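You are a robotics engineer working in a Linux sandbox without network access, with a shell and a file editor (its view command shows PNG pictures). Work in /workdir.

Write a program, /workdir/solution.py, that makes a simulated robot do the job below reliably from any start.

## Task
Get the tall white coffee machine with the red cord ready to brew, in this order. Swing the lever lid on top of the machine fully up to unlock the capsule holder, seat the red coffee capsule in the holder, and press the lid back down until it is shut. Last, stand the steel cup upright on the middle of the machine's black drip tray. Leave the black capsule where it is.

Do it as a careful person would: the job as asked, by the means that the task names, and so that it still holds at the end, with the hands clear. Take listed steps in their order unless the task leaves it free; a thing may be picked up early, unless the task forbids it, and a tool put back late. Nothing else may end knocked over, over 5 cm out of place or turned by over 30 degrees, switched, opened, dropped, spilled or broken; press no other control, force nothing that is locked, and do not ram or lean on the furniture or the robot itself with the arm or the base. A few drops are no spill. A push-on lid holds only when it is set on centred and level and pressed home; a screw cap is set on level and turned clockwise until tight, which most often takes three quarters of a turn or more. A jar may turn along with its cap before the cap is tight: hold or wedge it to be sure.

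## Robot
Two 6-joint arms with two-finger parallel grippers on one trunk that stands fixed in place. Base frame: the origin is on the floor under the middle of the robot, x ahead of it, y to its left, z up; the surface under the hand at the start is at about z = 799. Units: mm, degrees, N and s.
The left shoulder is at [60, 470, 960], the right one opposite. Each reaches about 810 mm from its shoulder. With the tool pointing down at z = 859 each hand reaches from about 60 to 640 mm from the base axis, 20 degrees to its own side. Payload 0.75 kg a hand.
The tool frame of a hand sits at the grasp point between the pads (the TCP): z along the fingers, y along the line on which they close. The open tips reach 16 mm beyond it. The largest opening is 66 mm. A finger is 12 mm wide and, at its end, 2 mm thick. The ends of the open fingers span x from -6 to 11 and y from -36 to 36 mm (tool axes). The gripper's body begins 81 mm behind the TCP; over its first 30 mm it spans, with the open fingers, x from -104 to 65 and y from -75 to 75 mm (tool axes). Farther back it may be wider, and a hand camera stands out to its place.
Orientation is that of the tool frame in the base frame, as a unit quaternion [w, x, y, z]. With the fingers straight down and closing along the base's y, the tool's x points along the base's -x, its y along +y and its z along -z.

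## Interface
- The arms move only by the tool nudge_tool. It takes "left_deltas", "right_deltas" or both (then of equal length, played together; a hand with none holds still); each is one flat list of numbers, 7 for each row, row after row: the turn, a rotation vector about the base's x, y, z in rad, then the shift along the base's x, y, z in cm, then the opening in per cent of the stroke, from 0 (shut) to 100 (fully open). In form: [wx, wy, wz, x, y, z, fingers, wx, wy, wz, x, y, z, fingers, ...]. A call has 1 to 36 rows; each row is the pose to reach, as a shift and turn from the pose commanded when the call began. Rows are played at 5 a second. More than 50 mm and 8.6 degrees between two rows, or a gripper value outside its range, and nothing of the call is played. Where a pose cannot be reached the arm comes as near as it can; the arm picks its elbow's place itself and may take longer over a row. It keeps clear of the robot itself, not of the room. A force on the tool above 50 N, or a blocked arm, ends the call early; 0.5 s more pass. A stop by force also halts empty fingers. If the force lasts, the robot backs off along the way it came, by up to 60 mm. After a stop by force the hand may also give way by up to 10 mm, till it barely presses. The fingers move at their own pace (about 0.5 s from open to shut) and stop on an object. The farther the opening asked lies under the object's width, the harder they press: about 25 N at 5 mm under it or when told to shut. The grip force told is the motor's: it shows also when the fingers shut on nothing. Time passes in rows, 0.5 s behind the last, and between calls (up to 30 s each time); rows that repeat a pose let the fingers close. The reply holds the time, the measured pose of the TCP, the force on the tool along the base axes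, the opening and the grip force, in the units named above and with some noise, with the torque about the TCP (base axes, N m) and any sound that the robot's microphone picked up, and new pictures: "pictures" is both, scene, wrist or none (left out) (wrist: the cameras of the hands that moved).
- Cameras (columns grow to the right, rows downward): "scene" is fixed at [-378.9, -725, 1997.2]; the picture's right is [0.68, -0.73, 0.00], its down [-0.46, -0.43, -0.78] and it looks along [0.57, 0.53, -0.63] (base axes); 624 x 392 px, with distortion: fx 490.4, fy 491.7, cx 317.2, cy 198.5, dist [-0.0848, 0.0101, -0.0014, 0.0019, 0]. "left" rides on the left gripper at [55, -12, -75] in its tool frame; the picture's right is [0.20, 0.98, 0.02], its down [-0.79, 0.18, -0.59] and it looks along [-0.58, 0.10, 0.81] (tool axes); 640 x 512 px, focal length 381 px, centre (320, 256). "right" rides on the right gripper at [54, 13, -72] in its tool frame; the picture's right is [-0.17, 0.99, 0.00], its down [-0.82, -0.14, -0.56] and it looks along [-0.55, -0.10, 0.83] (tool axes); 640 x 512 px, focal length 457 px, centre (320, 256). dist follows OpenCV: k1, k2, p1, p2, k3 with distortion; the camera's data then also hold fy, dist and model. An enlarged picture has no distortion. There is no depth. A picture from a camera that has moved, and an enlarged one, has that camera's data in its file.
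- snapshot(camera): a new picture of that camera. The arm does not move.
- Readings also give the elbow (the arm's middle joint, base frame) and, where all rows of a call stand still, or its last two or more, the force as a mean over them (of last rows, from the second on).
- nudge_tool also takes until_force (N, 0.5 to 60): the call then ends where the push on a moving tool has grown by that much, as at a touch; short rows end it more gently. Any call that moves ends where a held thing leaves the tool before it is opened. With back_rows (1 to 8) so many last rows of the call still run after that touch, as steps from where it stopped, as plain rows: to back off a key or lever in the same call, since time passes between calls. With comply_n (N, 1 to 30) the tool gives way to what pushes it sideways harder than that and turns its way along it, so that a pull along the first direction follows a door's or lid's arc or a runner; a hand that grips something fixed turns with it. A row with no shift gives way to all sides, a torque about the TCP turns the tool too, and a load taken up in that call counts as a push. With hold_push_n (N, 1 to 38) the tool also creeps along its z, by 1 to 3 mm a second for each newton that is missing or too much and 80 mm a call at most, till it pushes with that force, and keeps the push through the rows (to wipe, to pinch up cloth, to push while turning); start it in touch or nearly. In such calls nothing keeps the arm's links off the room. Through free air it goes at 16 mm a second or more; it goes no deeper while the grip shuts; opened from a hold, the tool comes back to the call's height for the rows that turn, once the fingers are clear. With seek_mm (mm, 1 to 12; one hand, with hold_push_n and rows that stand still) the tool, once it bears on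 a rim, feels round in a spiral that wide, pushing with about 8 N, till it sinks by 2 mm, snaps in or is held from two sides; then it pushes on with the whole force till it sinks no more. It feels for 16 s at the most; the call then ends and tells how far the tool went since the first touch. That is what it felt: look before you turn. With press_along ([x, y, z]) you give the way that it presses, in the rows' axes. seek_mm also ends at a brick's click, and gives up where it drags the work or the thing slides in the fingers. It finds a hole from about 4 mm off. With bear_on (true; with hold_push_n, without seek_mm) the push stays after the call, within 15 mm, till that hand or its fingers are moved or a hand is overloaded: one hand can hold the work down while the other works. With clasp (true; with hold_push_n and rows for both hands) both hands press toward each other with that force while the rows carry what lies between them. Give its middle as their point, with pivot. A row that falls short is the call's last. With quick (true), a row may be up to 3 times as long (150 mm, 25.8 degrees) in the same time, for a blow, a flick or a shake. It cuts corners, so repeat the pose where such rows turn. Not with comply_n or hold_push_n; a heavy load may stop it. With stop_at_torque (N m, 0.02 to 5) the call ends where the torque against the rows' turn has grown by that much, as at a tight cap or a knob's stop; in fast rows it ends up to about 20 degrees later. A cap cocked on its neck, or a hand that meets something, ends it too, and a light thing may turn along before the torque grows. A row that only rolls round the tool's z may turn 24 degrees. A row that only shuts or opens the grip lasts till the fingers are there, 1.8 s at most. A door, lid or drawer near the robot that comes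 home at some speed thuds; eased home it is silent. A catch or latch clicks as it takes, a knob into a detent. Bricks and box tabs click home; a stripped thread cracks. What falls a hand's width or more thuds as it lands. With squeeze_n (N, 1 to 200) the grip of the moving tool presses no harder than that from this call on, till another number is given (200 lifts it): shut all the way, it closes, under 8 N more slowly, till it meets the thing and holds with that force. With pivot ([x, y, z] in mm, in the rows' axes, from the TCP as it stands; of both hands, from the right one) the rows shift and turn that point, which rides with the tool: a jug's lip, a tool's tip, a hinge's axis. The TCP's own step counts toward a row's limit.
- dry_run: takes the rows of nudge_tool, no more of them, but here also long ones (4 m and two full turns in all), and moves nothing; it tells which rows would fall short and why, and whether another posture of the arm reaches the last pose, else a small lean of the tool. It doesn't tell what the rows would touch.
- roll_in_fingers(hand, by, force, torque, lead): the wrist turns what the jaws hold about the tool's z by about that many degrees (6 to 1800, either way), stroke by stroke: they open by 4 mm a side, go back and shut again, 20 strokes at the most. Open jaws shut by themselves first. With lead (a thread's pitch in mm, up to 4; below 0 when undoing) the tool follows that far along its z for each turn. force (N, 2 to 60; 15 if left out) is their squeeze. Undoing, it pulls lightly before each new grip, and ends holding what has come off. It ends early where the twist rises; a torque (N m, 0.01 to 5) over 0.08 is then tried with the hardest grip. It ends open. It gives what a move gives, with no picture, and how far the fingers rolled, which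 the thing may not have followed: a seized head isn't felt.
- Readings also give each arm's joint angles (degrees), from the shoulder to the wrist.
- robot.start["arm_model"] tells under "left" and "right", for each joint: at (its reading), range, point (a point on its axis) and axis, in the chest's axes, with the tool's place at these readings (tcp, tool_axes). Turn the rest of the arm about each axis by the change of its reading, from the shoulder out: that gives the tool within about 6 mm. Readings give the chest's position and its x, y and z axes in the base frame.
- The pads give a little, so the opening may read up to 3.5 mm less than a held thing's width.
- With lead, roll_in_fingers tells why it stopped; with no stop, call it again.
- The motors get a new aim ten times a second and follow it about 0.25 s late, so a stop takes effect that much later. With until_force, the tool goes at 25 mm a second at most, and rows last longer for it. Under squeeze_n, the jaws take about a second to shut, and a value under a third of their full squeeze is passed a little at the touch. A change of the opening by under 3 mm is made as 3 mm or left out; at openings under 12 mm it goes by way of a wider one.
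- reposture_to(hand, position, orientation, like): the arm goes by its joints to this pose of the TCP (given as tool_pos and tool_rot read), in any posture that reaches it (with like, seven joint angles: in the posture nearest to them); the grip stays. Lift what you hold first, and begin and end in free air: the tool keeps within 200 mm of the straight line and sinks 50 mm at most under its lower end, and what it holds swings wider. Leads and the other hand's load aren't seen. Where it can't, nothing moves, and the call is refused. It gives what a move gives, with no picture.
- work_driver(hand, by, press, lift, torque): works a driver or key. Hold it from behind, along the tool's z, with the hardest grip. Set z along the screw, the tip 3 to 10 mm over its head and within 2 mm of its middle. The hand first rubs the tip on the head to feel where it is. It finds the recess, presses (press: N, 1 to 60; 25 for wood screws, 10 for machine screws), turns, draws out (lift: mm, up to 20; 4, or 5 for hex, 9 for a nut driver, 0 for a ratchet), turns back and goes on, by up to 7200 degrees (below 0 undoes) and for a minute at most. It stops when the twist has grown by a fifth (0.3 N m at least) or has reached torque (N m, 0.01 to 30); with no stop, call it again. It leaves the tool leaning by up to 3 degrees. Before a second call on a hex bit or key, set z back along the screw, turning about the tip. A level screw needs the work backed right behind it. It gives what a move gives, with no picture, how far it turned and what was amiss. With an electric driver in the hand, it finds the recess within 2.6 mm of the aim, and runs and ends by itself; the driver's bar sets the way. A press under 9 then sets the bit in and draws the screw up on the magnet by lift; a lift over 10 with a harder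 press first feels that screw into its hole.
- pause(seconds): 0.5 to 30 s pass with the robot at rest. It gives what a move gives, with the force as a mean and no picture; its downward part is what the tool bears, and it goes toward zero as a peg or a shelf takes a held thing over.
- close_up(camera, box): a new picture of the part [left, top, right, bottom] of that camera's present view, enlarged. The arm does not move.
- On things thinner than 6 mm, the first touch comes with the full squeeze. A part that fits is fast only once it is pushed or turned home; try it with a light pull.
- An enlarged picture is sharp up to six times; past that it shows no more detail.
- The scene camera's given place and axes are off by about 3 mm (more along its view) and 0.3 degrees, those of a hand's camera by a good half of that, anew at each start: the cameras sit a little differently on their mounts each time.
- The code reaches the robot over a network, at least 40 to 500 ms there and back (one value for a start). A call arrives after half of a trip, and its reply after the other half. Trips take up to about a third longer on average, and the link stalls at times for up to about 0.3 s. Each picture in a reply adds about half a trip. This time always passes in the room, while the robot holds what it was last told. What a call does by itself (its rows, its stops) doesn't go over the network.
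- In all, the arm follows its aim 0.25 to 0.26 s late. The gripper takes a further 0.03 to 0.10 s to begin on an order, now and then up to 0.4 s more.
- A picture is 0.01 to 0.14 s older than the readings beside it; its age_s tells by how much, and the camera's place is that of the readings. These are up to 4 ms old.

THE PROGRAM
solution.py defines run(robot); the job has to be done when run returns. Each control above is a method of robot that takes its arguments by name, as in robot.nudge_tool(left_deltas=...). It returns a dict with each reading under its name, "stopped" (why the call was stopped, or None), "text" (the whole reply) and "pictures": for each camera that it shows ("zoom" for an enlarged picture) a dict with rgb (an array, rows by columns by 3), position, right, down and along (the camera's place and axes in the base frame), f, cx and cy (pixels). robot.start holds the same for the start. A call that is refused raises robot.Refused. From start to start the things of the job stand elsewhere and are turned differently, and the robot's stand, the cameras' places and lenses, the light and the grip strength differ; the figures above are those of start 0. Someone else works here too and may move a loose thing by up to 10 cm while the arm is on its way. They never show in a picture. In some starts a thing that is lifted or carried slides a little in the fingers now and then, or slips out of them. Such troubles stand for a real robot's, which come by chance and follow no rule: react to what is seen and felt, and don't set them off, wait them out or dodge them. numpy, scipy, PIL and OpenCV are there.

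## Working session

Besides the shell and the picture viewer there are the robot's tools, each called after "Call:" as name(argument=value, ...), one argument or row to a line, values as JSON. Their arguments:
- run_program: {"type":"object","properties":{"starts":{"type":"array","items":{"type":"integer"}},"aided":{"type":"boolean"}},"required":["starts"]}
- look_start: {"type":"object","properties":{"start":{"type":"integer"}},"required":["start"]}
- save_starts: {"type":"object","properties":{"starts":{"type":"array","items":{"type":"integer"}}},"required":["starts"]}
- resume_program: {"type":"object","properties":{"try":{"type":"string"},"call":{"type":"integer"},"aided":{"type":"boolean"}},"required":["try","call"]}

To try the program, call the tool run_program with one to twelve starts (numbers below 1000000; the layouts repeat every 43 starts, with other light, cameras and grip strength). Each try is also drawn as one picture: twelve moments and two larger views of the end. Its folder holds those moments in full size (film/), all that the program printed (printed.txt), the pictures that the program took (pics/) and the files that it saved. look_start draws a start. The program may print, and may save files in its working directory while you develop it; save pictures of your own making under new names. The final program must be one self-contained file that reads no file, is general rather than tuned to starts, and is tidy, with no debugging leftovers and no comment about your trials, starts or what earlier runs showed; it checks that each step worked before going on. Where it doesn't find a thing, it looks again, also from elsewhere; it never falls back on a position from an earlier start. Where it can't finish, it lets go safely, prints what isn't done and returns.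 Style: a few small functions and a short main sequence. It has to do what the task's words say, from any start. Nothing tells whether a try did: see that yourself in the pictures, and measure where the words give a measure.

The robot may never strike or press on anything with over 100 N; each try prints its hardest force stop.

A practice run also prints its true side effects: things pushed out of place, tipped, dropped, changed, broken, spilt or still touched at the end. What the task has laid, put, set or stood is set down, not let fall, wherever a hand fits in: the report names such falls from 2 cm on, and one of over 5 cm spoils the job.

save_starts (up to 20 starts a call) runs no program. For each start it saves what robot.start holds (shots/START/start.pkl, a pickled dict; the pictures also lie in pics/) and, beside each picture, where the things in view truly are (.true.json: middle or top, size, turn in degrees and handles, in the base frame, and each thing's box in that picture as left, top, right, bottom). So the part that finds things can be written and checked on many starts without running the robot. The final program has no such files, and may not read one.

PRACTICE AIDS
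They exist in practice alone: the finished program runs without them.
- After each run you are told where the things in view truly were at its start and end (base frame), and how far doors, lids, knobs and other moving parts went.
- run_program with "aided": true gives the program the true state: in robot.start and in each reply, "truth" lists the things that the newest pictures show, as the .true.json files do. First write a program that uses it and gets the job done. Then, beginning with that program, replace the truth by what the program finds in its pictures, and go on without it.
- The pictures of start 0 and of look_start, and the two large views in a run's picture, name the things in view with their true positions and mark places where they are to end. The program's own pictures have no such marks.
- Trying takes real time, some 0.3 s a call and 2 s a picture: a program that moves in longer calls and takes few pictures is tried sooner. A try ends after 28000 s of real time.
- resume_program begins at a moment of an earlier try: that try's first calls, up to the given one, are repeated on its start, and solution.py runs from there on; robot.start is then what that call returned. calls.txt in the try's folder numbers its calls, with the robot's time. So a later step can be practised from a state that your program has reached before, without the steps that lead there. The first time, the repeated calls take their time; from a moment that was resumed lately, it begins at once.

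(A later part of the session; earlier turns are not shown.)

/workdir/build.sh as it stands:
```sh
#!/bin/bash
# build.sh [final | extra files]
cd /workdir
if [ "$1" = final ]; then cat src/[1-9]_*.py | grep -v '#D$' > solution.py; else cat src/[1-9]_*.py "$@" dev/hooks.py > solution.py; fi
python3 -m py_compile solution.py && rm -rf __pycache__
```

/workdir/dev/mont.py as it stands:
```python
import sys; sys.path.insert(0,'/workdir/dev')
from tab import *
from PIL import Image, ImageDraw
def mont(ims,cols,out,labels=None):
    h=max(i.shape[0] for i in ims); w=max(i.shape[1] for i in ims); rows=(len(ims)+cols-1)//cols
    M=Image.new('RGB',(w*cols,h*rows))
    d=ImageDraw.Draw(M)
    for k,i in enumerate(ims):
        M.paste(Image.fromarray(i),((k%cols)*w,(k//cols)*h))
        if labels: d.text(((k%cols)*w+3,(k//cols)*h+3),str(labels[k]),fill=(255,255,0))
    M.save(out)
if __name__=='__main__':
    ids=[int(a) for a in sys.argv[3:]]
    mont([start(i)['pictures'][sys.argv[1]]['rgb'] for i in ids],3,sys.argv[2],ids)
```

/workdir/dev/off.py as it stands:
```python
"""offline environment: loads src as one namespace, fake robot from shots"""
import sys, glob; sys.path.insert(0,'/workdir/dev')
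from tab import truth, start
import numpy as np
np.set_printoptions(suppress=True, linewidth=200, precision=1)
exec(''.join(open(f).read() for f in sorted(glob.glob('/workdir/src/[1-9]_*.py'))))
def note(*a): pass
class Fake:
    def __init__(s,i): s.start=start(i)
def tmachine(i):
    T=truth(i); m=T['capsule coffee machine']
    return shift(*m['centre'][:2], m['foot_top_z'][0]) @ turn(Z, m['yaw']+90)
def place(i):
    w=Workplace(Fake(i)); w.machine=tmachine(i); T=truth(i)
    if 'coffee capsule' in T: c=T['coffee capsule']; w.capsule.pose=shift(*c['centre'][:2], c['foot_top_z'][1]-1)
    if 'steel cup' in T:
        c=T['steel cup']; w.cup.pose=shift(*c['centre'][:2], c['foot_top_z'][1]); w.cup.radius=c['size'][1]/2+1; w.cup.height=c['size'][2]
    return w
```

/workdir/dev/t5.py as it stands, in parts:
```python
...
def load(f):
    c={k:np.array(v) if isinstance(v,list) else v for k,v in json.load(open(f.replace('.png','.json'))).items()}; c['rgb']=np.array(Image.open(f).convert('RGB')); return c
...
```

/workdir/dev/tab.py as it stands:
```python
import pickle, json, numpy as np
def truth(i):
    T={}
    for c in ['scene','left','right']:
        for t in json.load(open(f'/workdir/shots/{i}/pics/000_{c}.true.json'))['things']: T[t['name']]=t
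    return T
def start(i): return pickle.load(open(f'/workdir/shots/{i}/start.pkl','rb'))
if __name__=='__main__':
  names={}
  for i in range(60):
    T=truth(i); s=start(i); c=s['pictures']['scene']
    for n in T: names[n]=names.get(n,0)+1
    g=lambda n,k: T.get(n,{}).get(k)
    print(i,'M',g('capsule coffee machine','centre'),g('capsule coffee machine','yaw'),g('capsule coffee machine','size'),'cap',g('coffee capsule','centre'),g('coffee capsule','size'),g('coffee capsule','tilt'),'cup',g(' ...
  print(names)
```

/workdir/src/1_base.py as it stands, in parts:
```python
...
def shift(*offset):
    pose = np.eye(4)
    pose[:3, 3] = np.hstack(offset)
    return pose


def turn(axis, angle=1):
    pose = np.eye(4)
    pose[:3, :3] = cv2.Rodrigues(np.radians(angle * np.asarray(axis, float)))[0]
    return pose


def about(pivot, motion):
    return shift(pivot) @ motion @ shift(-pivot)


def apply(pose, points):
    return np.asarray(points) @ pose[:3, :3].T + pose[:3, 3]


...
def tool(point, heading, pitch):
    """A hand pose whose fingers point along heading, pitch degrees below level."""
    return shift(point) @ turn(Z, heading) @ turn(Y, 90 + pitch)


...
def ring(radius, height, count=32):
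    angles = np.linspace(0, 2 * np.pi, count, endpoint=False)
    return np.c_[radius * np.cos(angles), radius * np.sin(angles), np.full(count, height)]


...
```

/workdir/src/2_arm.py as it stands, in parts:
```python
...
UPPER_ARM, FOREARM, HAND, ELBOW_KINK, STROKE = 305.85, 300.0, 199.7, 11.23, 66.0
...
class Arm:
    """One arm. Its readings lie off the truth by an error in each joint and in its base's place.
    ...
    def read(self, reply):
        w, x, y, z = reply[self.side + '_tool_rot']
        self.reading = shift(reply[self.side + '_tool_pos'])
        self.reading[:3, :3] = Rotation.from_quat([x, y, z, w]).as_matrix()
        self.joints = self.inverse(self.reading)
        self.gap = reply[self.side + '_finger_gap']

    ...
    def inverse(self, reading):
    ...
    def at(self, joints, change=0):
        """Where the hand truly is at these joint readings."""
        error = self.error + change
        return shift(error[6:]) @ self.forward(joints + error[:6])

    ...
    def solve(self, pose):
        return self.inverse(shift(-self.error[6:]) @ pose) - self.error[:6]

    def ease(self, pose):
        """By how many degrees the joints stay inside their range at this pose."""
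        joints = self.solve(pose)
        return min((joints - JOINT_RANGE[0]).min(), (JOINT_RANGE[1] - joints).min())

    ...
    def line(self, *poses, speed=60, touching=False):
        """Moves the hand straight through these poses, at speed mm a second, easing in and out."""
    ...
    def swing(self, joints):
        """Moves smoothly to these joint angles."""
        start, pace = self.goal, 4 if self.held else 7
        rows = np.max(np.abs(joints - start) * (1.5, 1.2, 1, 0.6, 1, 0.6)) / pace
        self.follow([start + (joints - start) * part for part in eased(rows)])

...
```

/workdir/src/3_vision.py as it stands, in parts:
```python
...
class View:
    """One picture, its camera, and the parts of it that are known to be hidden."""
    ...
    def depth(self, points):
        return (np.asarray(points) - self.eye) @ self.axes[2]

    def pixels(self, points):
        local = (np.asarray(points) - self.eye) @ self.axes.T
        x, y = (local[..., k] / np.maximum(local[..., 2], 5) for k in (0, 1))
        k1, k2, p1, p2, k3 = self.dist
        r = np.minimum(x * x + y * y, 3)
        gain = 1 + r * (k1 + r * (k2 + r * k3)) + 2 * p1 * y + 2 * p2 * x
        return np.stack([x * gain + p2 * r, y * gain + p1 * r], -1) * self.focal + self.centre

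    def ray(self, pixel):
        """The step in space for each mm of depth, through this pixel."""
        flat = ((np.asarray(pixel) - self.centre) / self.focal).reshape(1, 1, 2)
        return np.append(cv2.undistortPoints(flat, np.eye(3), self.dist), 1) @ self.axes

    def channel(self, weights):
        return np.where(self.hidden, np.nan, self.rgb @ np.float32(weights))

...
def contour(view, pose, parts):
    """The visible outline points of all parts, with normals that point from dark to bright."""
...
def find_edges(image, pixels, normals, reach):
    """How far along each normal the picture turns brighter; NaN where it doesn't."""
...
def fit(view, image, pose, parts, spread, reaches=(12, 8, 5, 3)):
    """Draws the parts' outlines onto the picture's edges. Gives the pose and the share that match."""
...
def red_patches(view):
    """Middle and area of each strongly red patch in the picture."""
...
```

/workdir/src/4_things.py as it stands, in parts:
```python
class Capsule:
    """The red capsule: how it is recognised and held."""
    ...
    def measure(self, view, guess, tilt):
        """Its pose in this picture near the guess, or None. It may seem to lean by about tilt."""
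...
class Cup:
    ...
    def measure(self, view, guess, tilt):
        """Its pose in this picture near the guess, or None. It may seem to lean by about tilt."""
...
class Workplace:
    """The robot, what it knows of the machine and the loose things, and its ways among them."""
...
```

View /workdir/dev/m1.png

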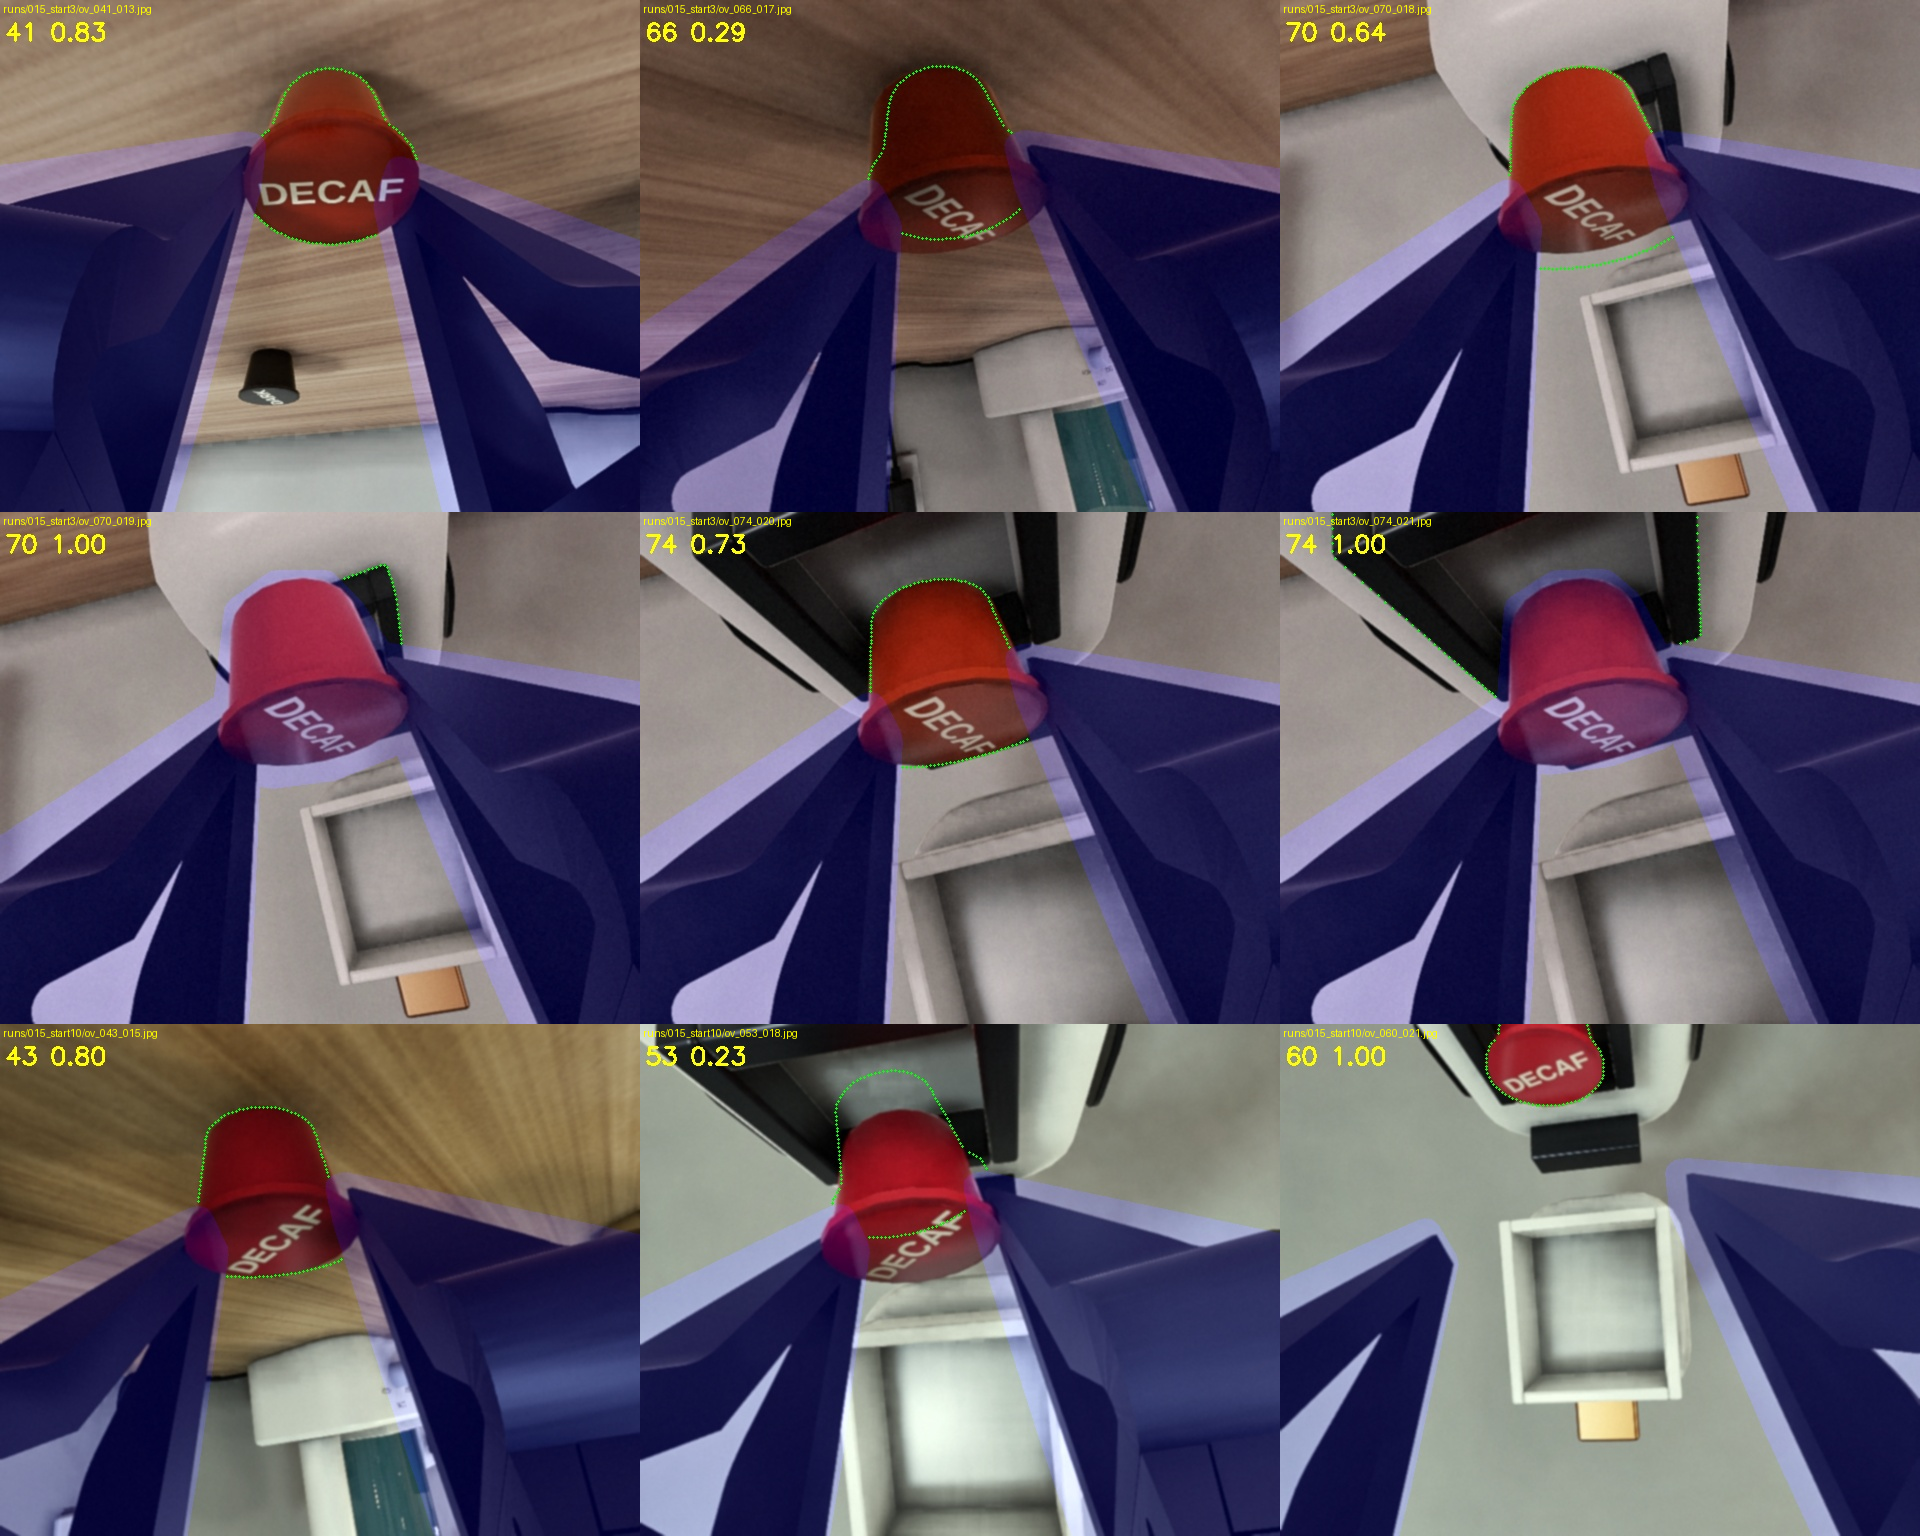

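```bash
cd /workdir/dev && cat > t7.py <<'EOF'
from off import *
import pickle, re
import matplotlib; 
EOF
python3 -c "import matplotlib" 2>&1 | tail -1
cat > t7.py <<'EOF'
from off import *
import pickle, re
rows=[]
for d in sum([sorted(glob.glob(f'../runs/{p}_*')) for p in sys.argv[1:]],[]):
    s=int(d.split('start')[1]); w=Workplace(Fake(s%60)); calls=pickle.load(open(d+'/calls.pkl','rb'))
    for a in (w.right,w.left):
        cmd=tool((300,-470*a.sign,1160),0,90); last=a.joints; dirn=np.zeros(6); ja=a.inverse(cmd)
        for n,k,r in calls:
            if a.side+'_deltas' not in k: continue
            if r['stopped']: break
            for x in np.reshape(k[a.side+'_deltas'],(-1,7)):
                c=shift(x[3:6]*10)@about(cmd[:3,3],turn(np.degrees(x[:3])))@cmd; j=a.inverse(c); dirn=np.clip(dirn+(j-ja),-2,2); ja=j
            cmd=c; a.read(r); rows.append((s,a.sign,ja,a.joints,dirn.copy(),np.abs(a.joints-last))); last=a.joints
def torque(q):
    p=place0; o=p.shoulder; up=turn(Z,q[0])@turn(Y,q[1]+ELBOW_KINK); fo=turn(Z,q[0])@turn(Y,q[1]+q[2]); h=fo@turn(Z,q[3])@turn(Y,q[4]); rad=turn(Z,q[0])[:3,0]
    return up[:3,2]@rad,fo[:3,2]@rad,h[:3,2]@rad,np.cross(h[:3,2],-Z)@fo[:3,2],np.cross(h[:3,2],-Z)@h[:3,1]
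place0=w.right
A=np.array([r[2] for r in rows]);Q=np.array([r[3] for r in rows]);D=np.array([r[4] for r in rows]);Mv=np.array([r[5] for r in rows]);T=np.array([torque(q) for q in Q])
np.set_printoptions(precision=2)
img=np.full((800,1500,3),255,'u1')
for j,cols in enumerate([[],[0,1,2],[1,2],[3],[4],[]]):
    ok=(abs(D[:,j])>1.9)&(Mv[:,j]>1); s=np.sign(D[ok,j]); t=T[ok][:,cols]; y=(A-Q)[ok,j]
    F=np.c_[np.ones(len(s)),t,s,s[:,None]*(abs(t) if j>2 else t)]
    x=least_squares(lambda x:F@x-y,np.zeros(F.shape[1]),loss='cauchy',f_scale=.1).x
    print(j,ok.sum(),x,np.quantile(abs(F@x-y),[.5,.9]))
    g=t@[[],[.45,.35,.1],[.7,.2],[1],[1],[]][j] if cols else T[ok,0]
    for gg,yy,ss in zip(g,y,s): cv2.circle(img,(int(j%3*500+250+gg*220),int(j//3*400+200-yy*80)),2,(255,0,0) if ss>0 else (0,0,255),-1)
    for k in (-2,-1,0,1,2): cv2.line(img,(j%3*500+20,j//3*400+200+80*k),(j%3*500+480,j//3*400+200+80*k),(200,200,200) if k else (0,0,0))
cv2.imwrite('m1.png',img[...,::-1])
EOF
python3 t7.py 013 014 015
```

```text
ModuleNotFoundError: No module named 'matplotlib'
0 108 [-0.04  0.09] [ 0.19 70.95]
1 146 [ 0.86 -0.92 -1.39 -0.32  0.19  0.67  0.63 -0.03] [ 0.21 25.76]
2 151 [-2.25  1.91 -0.14  1.25 -0.67 -0.17] [ 0.3  12.12]
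3 111 [0.   0.11 0.05 0.27] [ 0.32 89.94]
4 135 [-0.01  0.24  0.33  0.05] [ 0.35 15.44]
5 113 [-0.24  0.19] [  0.46 121.93]
```

View /workdir/dev/m1.png

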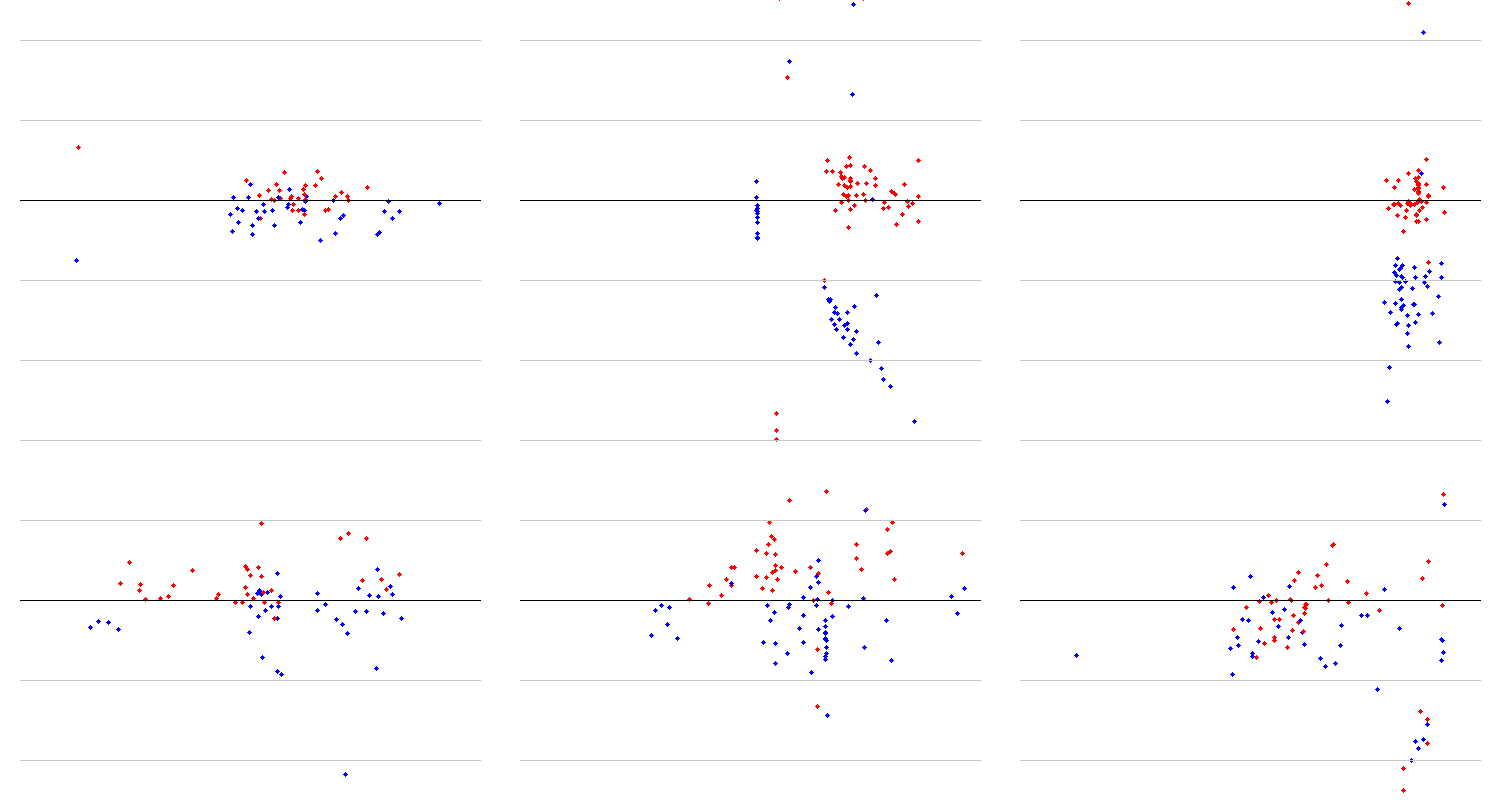

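```bash
cd /workdir && cat > dev/e9.py <<'EOF'


def run(robot):
    Arm.resync = lambda s: None
    w = Workplace(robot); a = w.left; data = []; rng = np.random.default_rng(1)
    for k in range(22):
        while 1:
            r, z, h, pitch, veer = rng.uniform((350, 930, -70, 10, -30), (760, 1150, -55, 85, 30))
            p = tool(a.shoulder * (1, 1, 0) + (r * np.cos(np.radians(h)), r * np.sin(np.radians(h)), z), h + veer, pitch)
            if a.ease(p) > 12 and a.solve(p)[2] > 50: break
        a.swing(a.solve(p)); data.append((0, a.command, a.joints, a.drag.copy(), a.goal))
        for m in range(5):
            a.line(shift(rng.normal(size=3) * (14 if m < 3 else 3)) @ (p if m < 3 else a.at(a.goal)), speed=40); data.append((1 + (m > 2), a.command, a.joints, a.drag.copy(), a.goal))
    pickle.dump(data, open('cal.pkl', 'wb'))
EOF
./build.sh dev/e9.py
```

```text
(no output)
```

Call:
run_program(
  starts=[3,10,21],
  aided=true,
)

```text
start 3: the program ran to its end; ended at 221 s after 132 calls; force stops 0; side effects: none; picture: runs/016_start3/film.png
truly, at the start (base frame, mm): capsule lid middle [627.0, -384.0, 1143.0], turned to -0.0 degrees (shut 0.0, open 100.0); coffee capsule middle [497.0, 152.0, 813.0], turned 71.0 degrees; capsule holder top [623.0, -385.0, 1104.0], turned -88.0 degrees; steel cup middle [576.0, 285.0, 839.0], turned -118.0 degrees; coffee machine drip tray top [596.0, -386.0, 866.0], turned -88.0 degrees; long coffee key middle [556.0, -405.0, 1042.0], slid to -0.0 (shut 0.0, open 2.0); espresso key middle [555.0, -369.0, 1042.0], slid to -0.0 (shut 0.0, open 2.0); capsule coffee machine middle [673.0, -383.0, 961.0], turned -88.0 degrees
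truly, at the end (base frame, mm): capsule lid middle [627.0, -384.0, 1143.0], turned to -0.0 degrees (shut 0.0, open 100.0); coffee capsule middle [497.0, 152.0, 813.0], turned 71.0 degrees; capsule holder top [623.0, -385.0, 1104.0], turned -88.0 degrees; steel cup middle [576.0, 285.0, 839.0], turned -118.0 degrees; coffee machine drip tray top [596.0, -386.0, 866.0], turned -88.0 degrees; long coffee key middle [556.0, -405.0, 1042.0], slid to -0.0 (shut 0.0, open 2.0); espresso key middle [555.0, -369.0, 1042.0], slid to -0.0 (shut 0.0, open 2.0); capsule coffee machine middle [673.0, -383.0, 961.0], turned -88.0 degrees
truly, parts that move: capsule lid turns from 0 (shut) to 100 (open) degrees: -0 at the start, -0 to -0 on the way, -0 at the end; long coffee key slides from 0 (shut) to 2 (open) mm: -0 at the start, -0 to -0 on the way, -0 at the end; espresso key slides from 0 (shut) to 2 (open) mm: -0 at the start, -0 to -0 on the way, -0 at the end

start 10: the program ran to its end; ended at 213 s after 132 calls; force stops 0; side effects: none; picture: runs/016_start10/film.png
truly, at the start (base frame, mm): capsule lid middle [381.0, -844.0, 1151.0], turned to -0.0 degrees (shut 0.0, open 100.0); coffee capsule middle [647.0, -431.0, 820.0], turned 148.0 degrees; capsule holder top [377.0, -842.0, 1112.0], turned -126.0 degrees; steel cup middle [719.0, -208.0, 848.0], turned -154.0 degrees; coffee machine drip tray top [355.0, -826.0, 874.0], turned -126.0 degrees; long coffee key middle [311.0, -817.0, 1050.0], slid to -0.0 (shut 0.0, open 2.0); espresso key middle [332.0, -788.0, 1050.0], slid to -0.0 (shut 0.0, open 2.0); capsule coffee machine middle [418.0, -871.0, 969.0], turned -126.0 degrees
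truly, at the end (base frame, mm): capsule lid middle [381.0, -844.0, 1151.0], turned to -0.0 degrees (shut 0.0, open 100.0); coffee capsule middle [647.0, -431.0, 820.0], turned 148.0 degrees; capsule holder top [377.0, -842.0, 1112.0], turned -126.0 degrees; steel cup middle [719.0, -208.0, 848.0], turned -154.0 degrees; coffee machine drip tray top [355.0, -826.0, 874.0], turned -126.0 degrees; long coffee key middle [311.0, -817.0, 1050.0], slid to -0.0 (shut 0.0, open 2.0); espresso key middle [332.0, -788.0, 1050.0], slid to -0.0 (shut 0.0, open 2.0); capsule coffee machine middle [418.0, -871.0, 969.0], turned -126.0 degrees
truly, parts that move: capsule lid turns from 0 (shut) to 100 (open) degrees: -0 at the start, -0 to -0 on the way, -0 at the end; long coffee key slides from 0 (shut) to 2 (open) mm: -0 at the start, -0 to -0 on the way, -0 at the end; espresso key slides from 0 (shut) to 2 (open) mm: -0 at the start, -0 to -0 on the way, -0 at the end

start 21: the program ran to its end; ended at 213 s after 132 calls; force stops 0; side effects: none; picture: runs/016_start21/film.png
truly, at the start (base frame, mm): capsule lid middle [442.0, -764.0, 1144.0], turned to -0.0 degrees (shut 0.0, open 100.0); coffee capsule middle [699.0, -302.0, 813.0], turned -106.0 degrees; steel cup middle [725.0, -214.0, 840.0], turned -51.0 degrees; coffee machine drip tray top [415.0, -748.0, 867.0], turned -121.0 degrees; long coffee key middle [370.0, -743.0, 1043.0], slid to -0.0 (shut 0.0, open 2.0); espresso key middle [389.0, -712.0, 1043.0], slid to -0.0 (shut 0.0, open 2.0); capsule coffee machine middle [481.0, -787.0, 962.0], turned -121.0 degrees
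truly, at the end (base frame, mm): capsule lid middle [442.0, -764.0, 1144.0], turned to -0.0 degrees (shut 0.0, open 100.0); coffee capsule middle [699.0, -302.0, 813.0], turned -106.0 degrees; steel cup middle [725.0, -214.0, 840.0], turned -51.0 degrees; coffee machine drip tray top [415.0, -748.0, 867.0], turned -121.0 degrees; long coffee key middle [370.0, -743.0, 1043.0], slid to -0.0 (shut 0.0, open 2.0); espresso key middle [389.0, -712.0, 1043.0], slid to -0.0 (shut 0.0, open 2.0); capsule coffee machine middle [481.0, -787.0, 962.0], turned -121.0 degrees
truly, parts that move: capsule lid turns from 0 (shut) to 100 (open) degrees: -0 at the start, -0 to -0 on the way, -0 at the end; long coffee key slides from 0 (shut) to 2 (open) mm: -0 at the start, -0 to -0 on the way, -0 at the end; espresso key slides from 0 (shut) to 2 (open) mm: -0 at the start, -0 to -0 on the way, -0 at the end
```

```bash
cd /workdir/dev && cat > t8.py <<'EOF'
from off import *
import pickle
np.set_printoptions(precision=2)
def torque(q):
    up=turn(Y,q[1]+ELBOW_KINK); fo=turn(Y,q[1]+q[2]); h=fo@turn(Z,q[3])@turn(Y,q[4])
    return up[0,2],fo[0,2],h[0,2],np.cross(h[:3,2],-Z)@fo[:3,2],np.cross(h[:3,2],-Z)@h[:3,1]
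img=np.full((800,1500,3),255,'u1')
for s,col in zip((3,10,21),((255,0,0),(0,160,0),(0,0,255))):
    data=pickle.load(open(f'../runs/016_start{s}/cal.pkl','rb')); a=place(s).left
    K=np.array([d[0] for d in data]);Q=np.array([d[2] for d in data]);D=np.array([d[3] for d in data]);T=np.array([torque(q) for q in Q])
    ok=(abs(D)==1)&(np.diff(Q,axis=0,prepend=0)*D>0.25)
    def loads(x): return np.c_[0*T[:,0],T[:,:3]@[1,x[0],x[1]],T[:,1:3]@[1,x[1]/x[0]],T[:,3],T[:,4],0*T[:,0]]
    def lead(x): return np.array([a.inverse(shift(x[20:23])@d[1]@turn(x[23:26])) for d in data])-Q
    def res(x):
        L=loads(x); return (lead(x)-(D*(x[2:8]+x[8:14]*abs(L))-x[14:20]*L))*ok
    x0=np.r_[.7,.15,np.zeros(24)]; x=least_squares(lambda x:np.r_[res(x).ravel(),(x-x0)*.02],x0,loss='soft_l1',f_scale=.1).x
    print(s,x[:2],'a',x[2:8],'b',x[8:14],'c',x[14:20],'off',x[20:]); 
    for k in range(3): print('   ',k,np.sqrt((res(x)[K==k]**2).sum(0)/ok[K==k].sum(0)),(res(x)*D)[K==k].sum(0)/ok[K==k].sum(0))
    L=loads(x); Yv=lead(x)
    for j in range(6):
        g=(L[:,j] if j in(1,2,3,4) else L[:,1])
        for gg,yy,k in zip(g[ok[:,j]],Yv[ok[:,j],j],K[ok[:,j]]): cv2.circle(img,(int(j%3*500+200+gg*150),int(j//3*400+150-yy*80)),2 if k else 4,col,-1 if k else 1)
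        for k in (-1,0,1,2): cv2.line(img,(j%3*500+20,j//3*400+150+80*k),(j%3*500+480,j//3*400+150+80*k),(200,200,200) if k else (0,0,0))
cv2.imwrite('m1.png',img[...,::-1])
EOF
python3 t8.py
```

```text
3 [0.72 0.17] a [0.14 0.43 0.74 0.14 0.22 0.17] b [-0.    0.58 -0.18  0.16  0.07 -0.  ] c [ 0.    1.01  0.37  0.5   0.25 -0.  ] off [-0.48 -0.26 -0.18 -0.08 -0.04  0.03]
    0 [0.12 0.15 0.22 0.23 0.18 0.3 ] [-0.04 -0.04 -0.01  0.03 -0.01  0.03]
    1 [0.1  0.13 0.23 0.24 0.21 0.24] [ 0.01  0.01 -0.   -0.   -0.01  0.01]
    2 [0.09 0.2  0.33 0.18 0.27 0.18] [ 0.03  0.04  0.04 -0.02  0.02 -0.04]
10 [0.89 0.14] a [0.14 0.38 0.47 0.19 0.23 0.19] b [-0.    0.57  0.02 -0.19  0.21 -0.  ] c [0.   0.98 0.38 0.71 0.08 0.  ] off [-0.45  0.06  1.1  -0.09 -0.16  0.02]
    0 [0.13 0.15 0.24 0.22 0.22 0.29] [ 0.01  0.   -0.03  0.02 -0.    0.06]
    1 [0.13 0.15 0.26 0.25 0.22 0.25] [ 0.01  0.    0.03 -0.    0.04 -0.01]
    2 [0.11 0.17 0.27 0.21 0.26 0.27] [ 0.   -0.01 -0.01  0.   -0.08 -0.05]
21 [0.78 0.19] a [0.16 0.47 0.87 0.11 0.17 0.19] b [ 0.    0.55 -0.36  0.19  0.04  0.  ] c [-0.    1.08  0.27  0.41  0.32  0.  ] off [-0.92  0.25  0.29 -0.02 -0.04 -0.  ]
    0 [0.1  0.12 0.16 0.25 0.16 0.23] [ 0.02 -0.   -0.02  0.04  0.04  0.06]
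    1 [0.08 0.11 0.19 0.25 0.2  0.27] [-0.    0.01  0.02 -0.02  0.03 -0.02]
    2 [0.08 0.18 0.29 0.3  0.23 0.31] [ 0.    0.03  0.02 -0.09 -0.06 -0.09]
```

View /workdir/dev/m1.png

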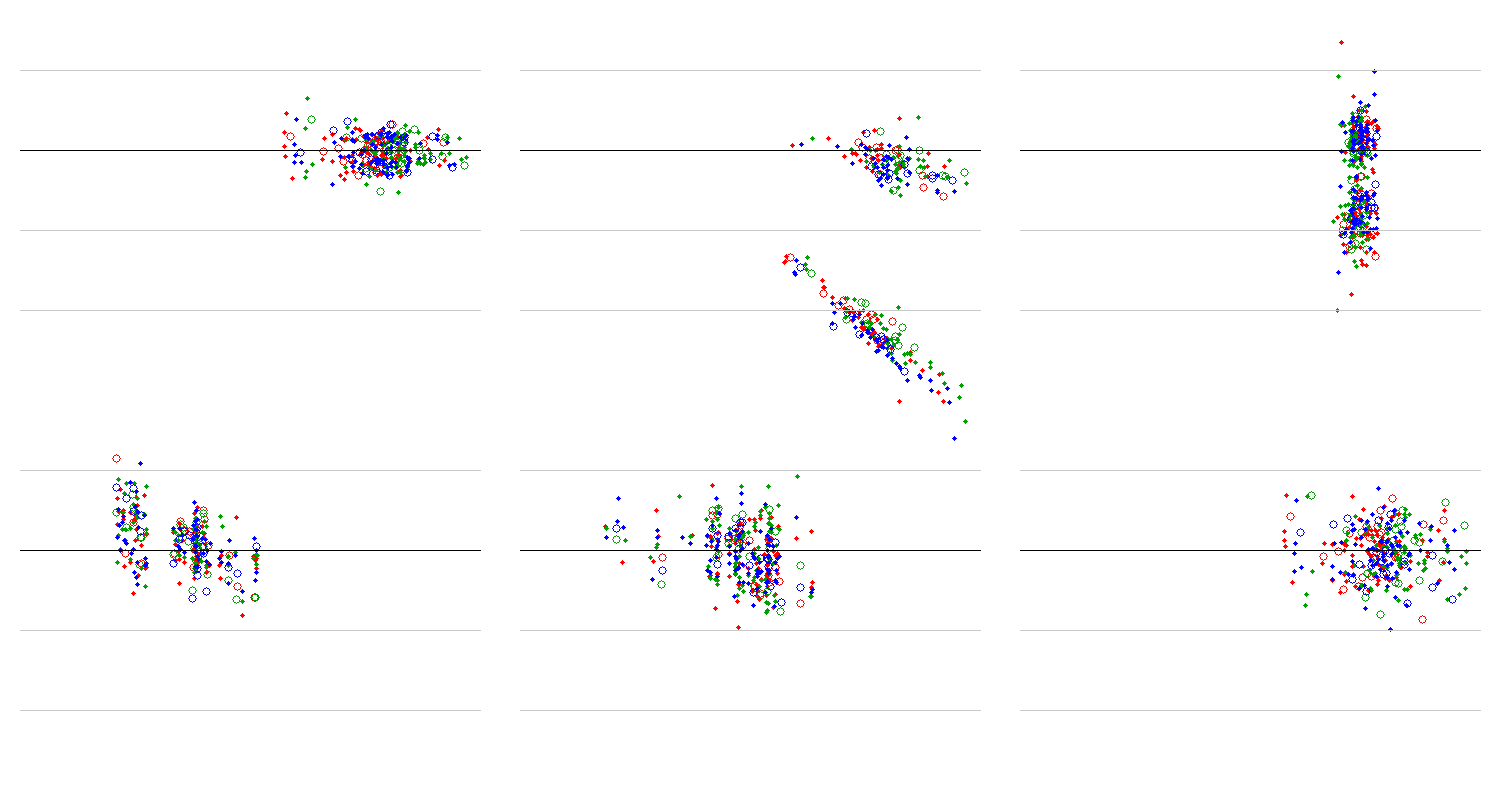

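```bash
cd /workdir/dev && cat >> t8.py <<'EOF'
R=res(x); dq=np.diff(Q,axis=0)
for j in range(6):
    o=ok[1:,j]&ok[:-1,j]; out=[]
    for same in (1,-1):
        for lo,hi in ((0,1.5),(1.5,5),(5,99)):
            m=o&(D[1:,j]*D[:-1,j]==same)&(abs(dq[:,j])>lo)&(abs(dq[:,j])<hi)
            out.append((int(m.sum()),round(float(np.corrcoef(R[1:,j][m],R[:-1,j][m])[0,1]),2) if m.sum()>3 else None))
    print(j,out)
calls=pickle.load(open(f'../runs/016_start21/calls.pkl','rb'))
J=np.array([np.delete(c[2]['left_joint angles'],2) for c in calls]); print('joint reading vs pose IK',(J-Q).mean(0),(J-Q).std(0))
calls=pickle.load(open(f'../runs/015_start3/calls.pkl','rb'))
P=np.array([c[2]['left_tool_pos']+c[2]['left_tool_rot']+c[2]['left_joint angles'] for c in calls[2:12]]); np.set_printoptions(precision=4); print(P.std(0))
EOF
python3 t8.py | tail -8
```

```text
0 [(15, 0.3), (11, -0.33), (1, None), (28, 0.11), (22, -0.11), (6, -0.65)]
1 [(11, 0.72), (9, 0.67), (2, None), (12, 0.16), (26, -0.22), (10, -0.4)]
2 [(22, 0.06), (13, 0.77), (8, -0.27), (6, 0.32), (24, -0.19), (34, -0.21)]
3 [(10, 0.19), (8, -0.33), (4, -0.74), (20, 0.31), (9, 0.29), (12, 0.01)]
4 [(23, -0.05), (11, 0.1), (6, 0.38), (11, 0.38), (25, -0.17), (12, -0.49)]
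5 [(9, 0.79), (9, -0.02), (9, -0.1), (15, 0.62), (23, -0.07), (14, 0.05)]
joint reading vs pose IK [131.22  -0.01  -0.   -35.09   0.05  45.41] [12.57  0.05  0.07 70.69  0.08 85.03]
[0.   0.   0.05 0.   0.   0.   0.   0.   0.   0.   0.   0.   0.   0.  ]
```

```bash
cd /workdir/dev && cat > t9.py <<'EOF'
from t5 import *
import off
V=[]
for s in (3,10):
    for f in sorted(glob.glob(f'../runs/015_start{s}/pics/*_[lr]*.png'))[2:]:
        v=View(load(f)); P=[p for p in red_patches(v) if 2500<p[1]<16000]
        if not P: continue
        px,ar=max(P,key=lambda p:p[1]); g=shift(v.eye+v.ray(px)*v.focal[0]*np.sqrt(1250/ar)+9*Z)
        if v.depth(g[:3,3])<120: continue
        p=Capsule().measure(v,g,4)
        if p is not None: V.append([v,p,f])
def model(p): return [(np.r_[ring(19.5,1-p[0]),ring(19.5,1)],1,None),(np.r_[ring(p[1],-p[3]),ring(p[2],-1)],1,None)]
p=np.array([2,13,17,27.]); print(len(V))
for it in range(4):
    off.CAPSULE_PARTS=parts=model(p); obs=[]; sh=[]
    for k,e in enumerate(V):
        v=e[0]; im=v.channel((-.8,1,0)); e[1],share=fit(v,im,e[1],parts,(10,10,10,4,4,.1),(5,3)); sh.append(share)
        pts,n=contour(v,e[1],parts); o=find_edges(im,v.pixels(pts),n,4); loc=apply(np.linalg.inv(e[1]),pts)
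        for j in (0,1):
            f=np.isfinite(o)&((np.hypot(*loc.T[:2])<19.2)==j)
            if f.any(): obs.append((k,j,(v.pixels(pts)+o[:,None]*n)[f],n[f]))
    def res(x):
        parts=model(x[:4]); P=[e[1]@shift(y[:3])@turn(np.r_[y[3:],0]) for y,e in zip(x[4:].reshape(-1,5),V)]
        return np.concatenate([(V[k][0].pixels(apply(P[k],parts[j][0]))@n.T).max(0)-(e*n).sum(1) for k,j,e,n in obs]+[x[4:]*.1,(x[:4]-p)*.5])
    x=least_squares(res,np.r_[p,np.zeros(5*len(V))+.01],loss='cauchy',max_nfev=8).x; p=x[:4]
    print(np.round(p,2).tolist(),np.round(sh,2).tolist(),res(x).std())
ims=[]
for v,q,f in V[:8]:
    c=v.pixels(apply(q,-10*Z)); k=v.depth(q[:3,3])/v.focal[0]*7; M=np.array([[k,0,200-k*c[0]],[0,k,200-k*c[1]]]); im=cv2.warpAffine(load(f)['rgb'],M,(400,400),flags=cv2.INTER_CUBIC)
    for u in v.pixels(contour(v,q,parts)[0]): cv2.circle(im,tuple((M@np.r_[u,1]).round().astype(int)),1,(0,255,0),-1)
    ims.append(im)
mont(ims,4,'m1.png')
EOF
python3 t9.py
```

```text
9
[2.05, 13.9, 17.41, 25.86] [1.0, 1.0, 1.0, 0.82, 1.0, 0.77, 0.98, 0.81, 1.0] 0.34643329615078905
[2.12, 13.97, 17.42, 25.79] [1.0, 1.0, 1.0, 1.0, 1.0, 0.78, 1.0, 1.0, 1.0] 0.49043982026953753
[2.14, 13.99, 17.42, 25.77] [1.0, 1.0, 1.0, 1.0, 1.0, 0.78, 1.0, 1.0, 1.0] 0.4713719230880697
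[2.11, 13.99, 17.41, 25.73] [1.0, 1.0, 1.0, 1.0, 1.0, 0.78, 1.0, 1.0, 1.0] 0.4717107048148738
```

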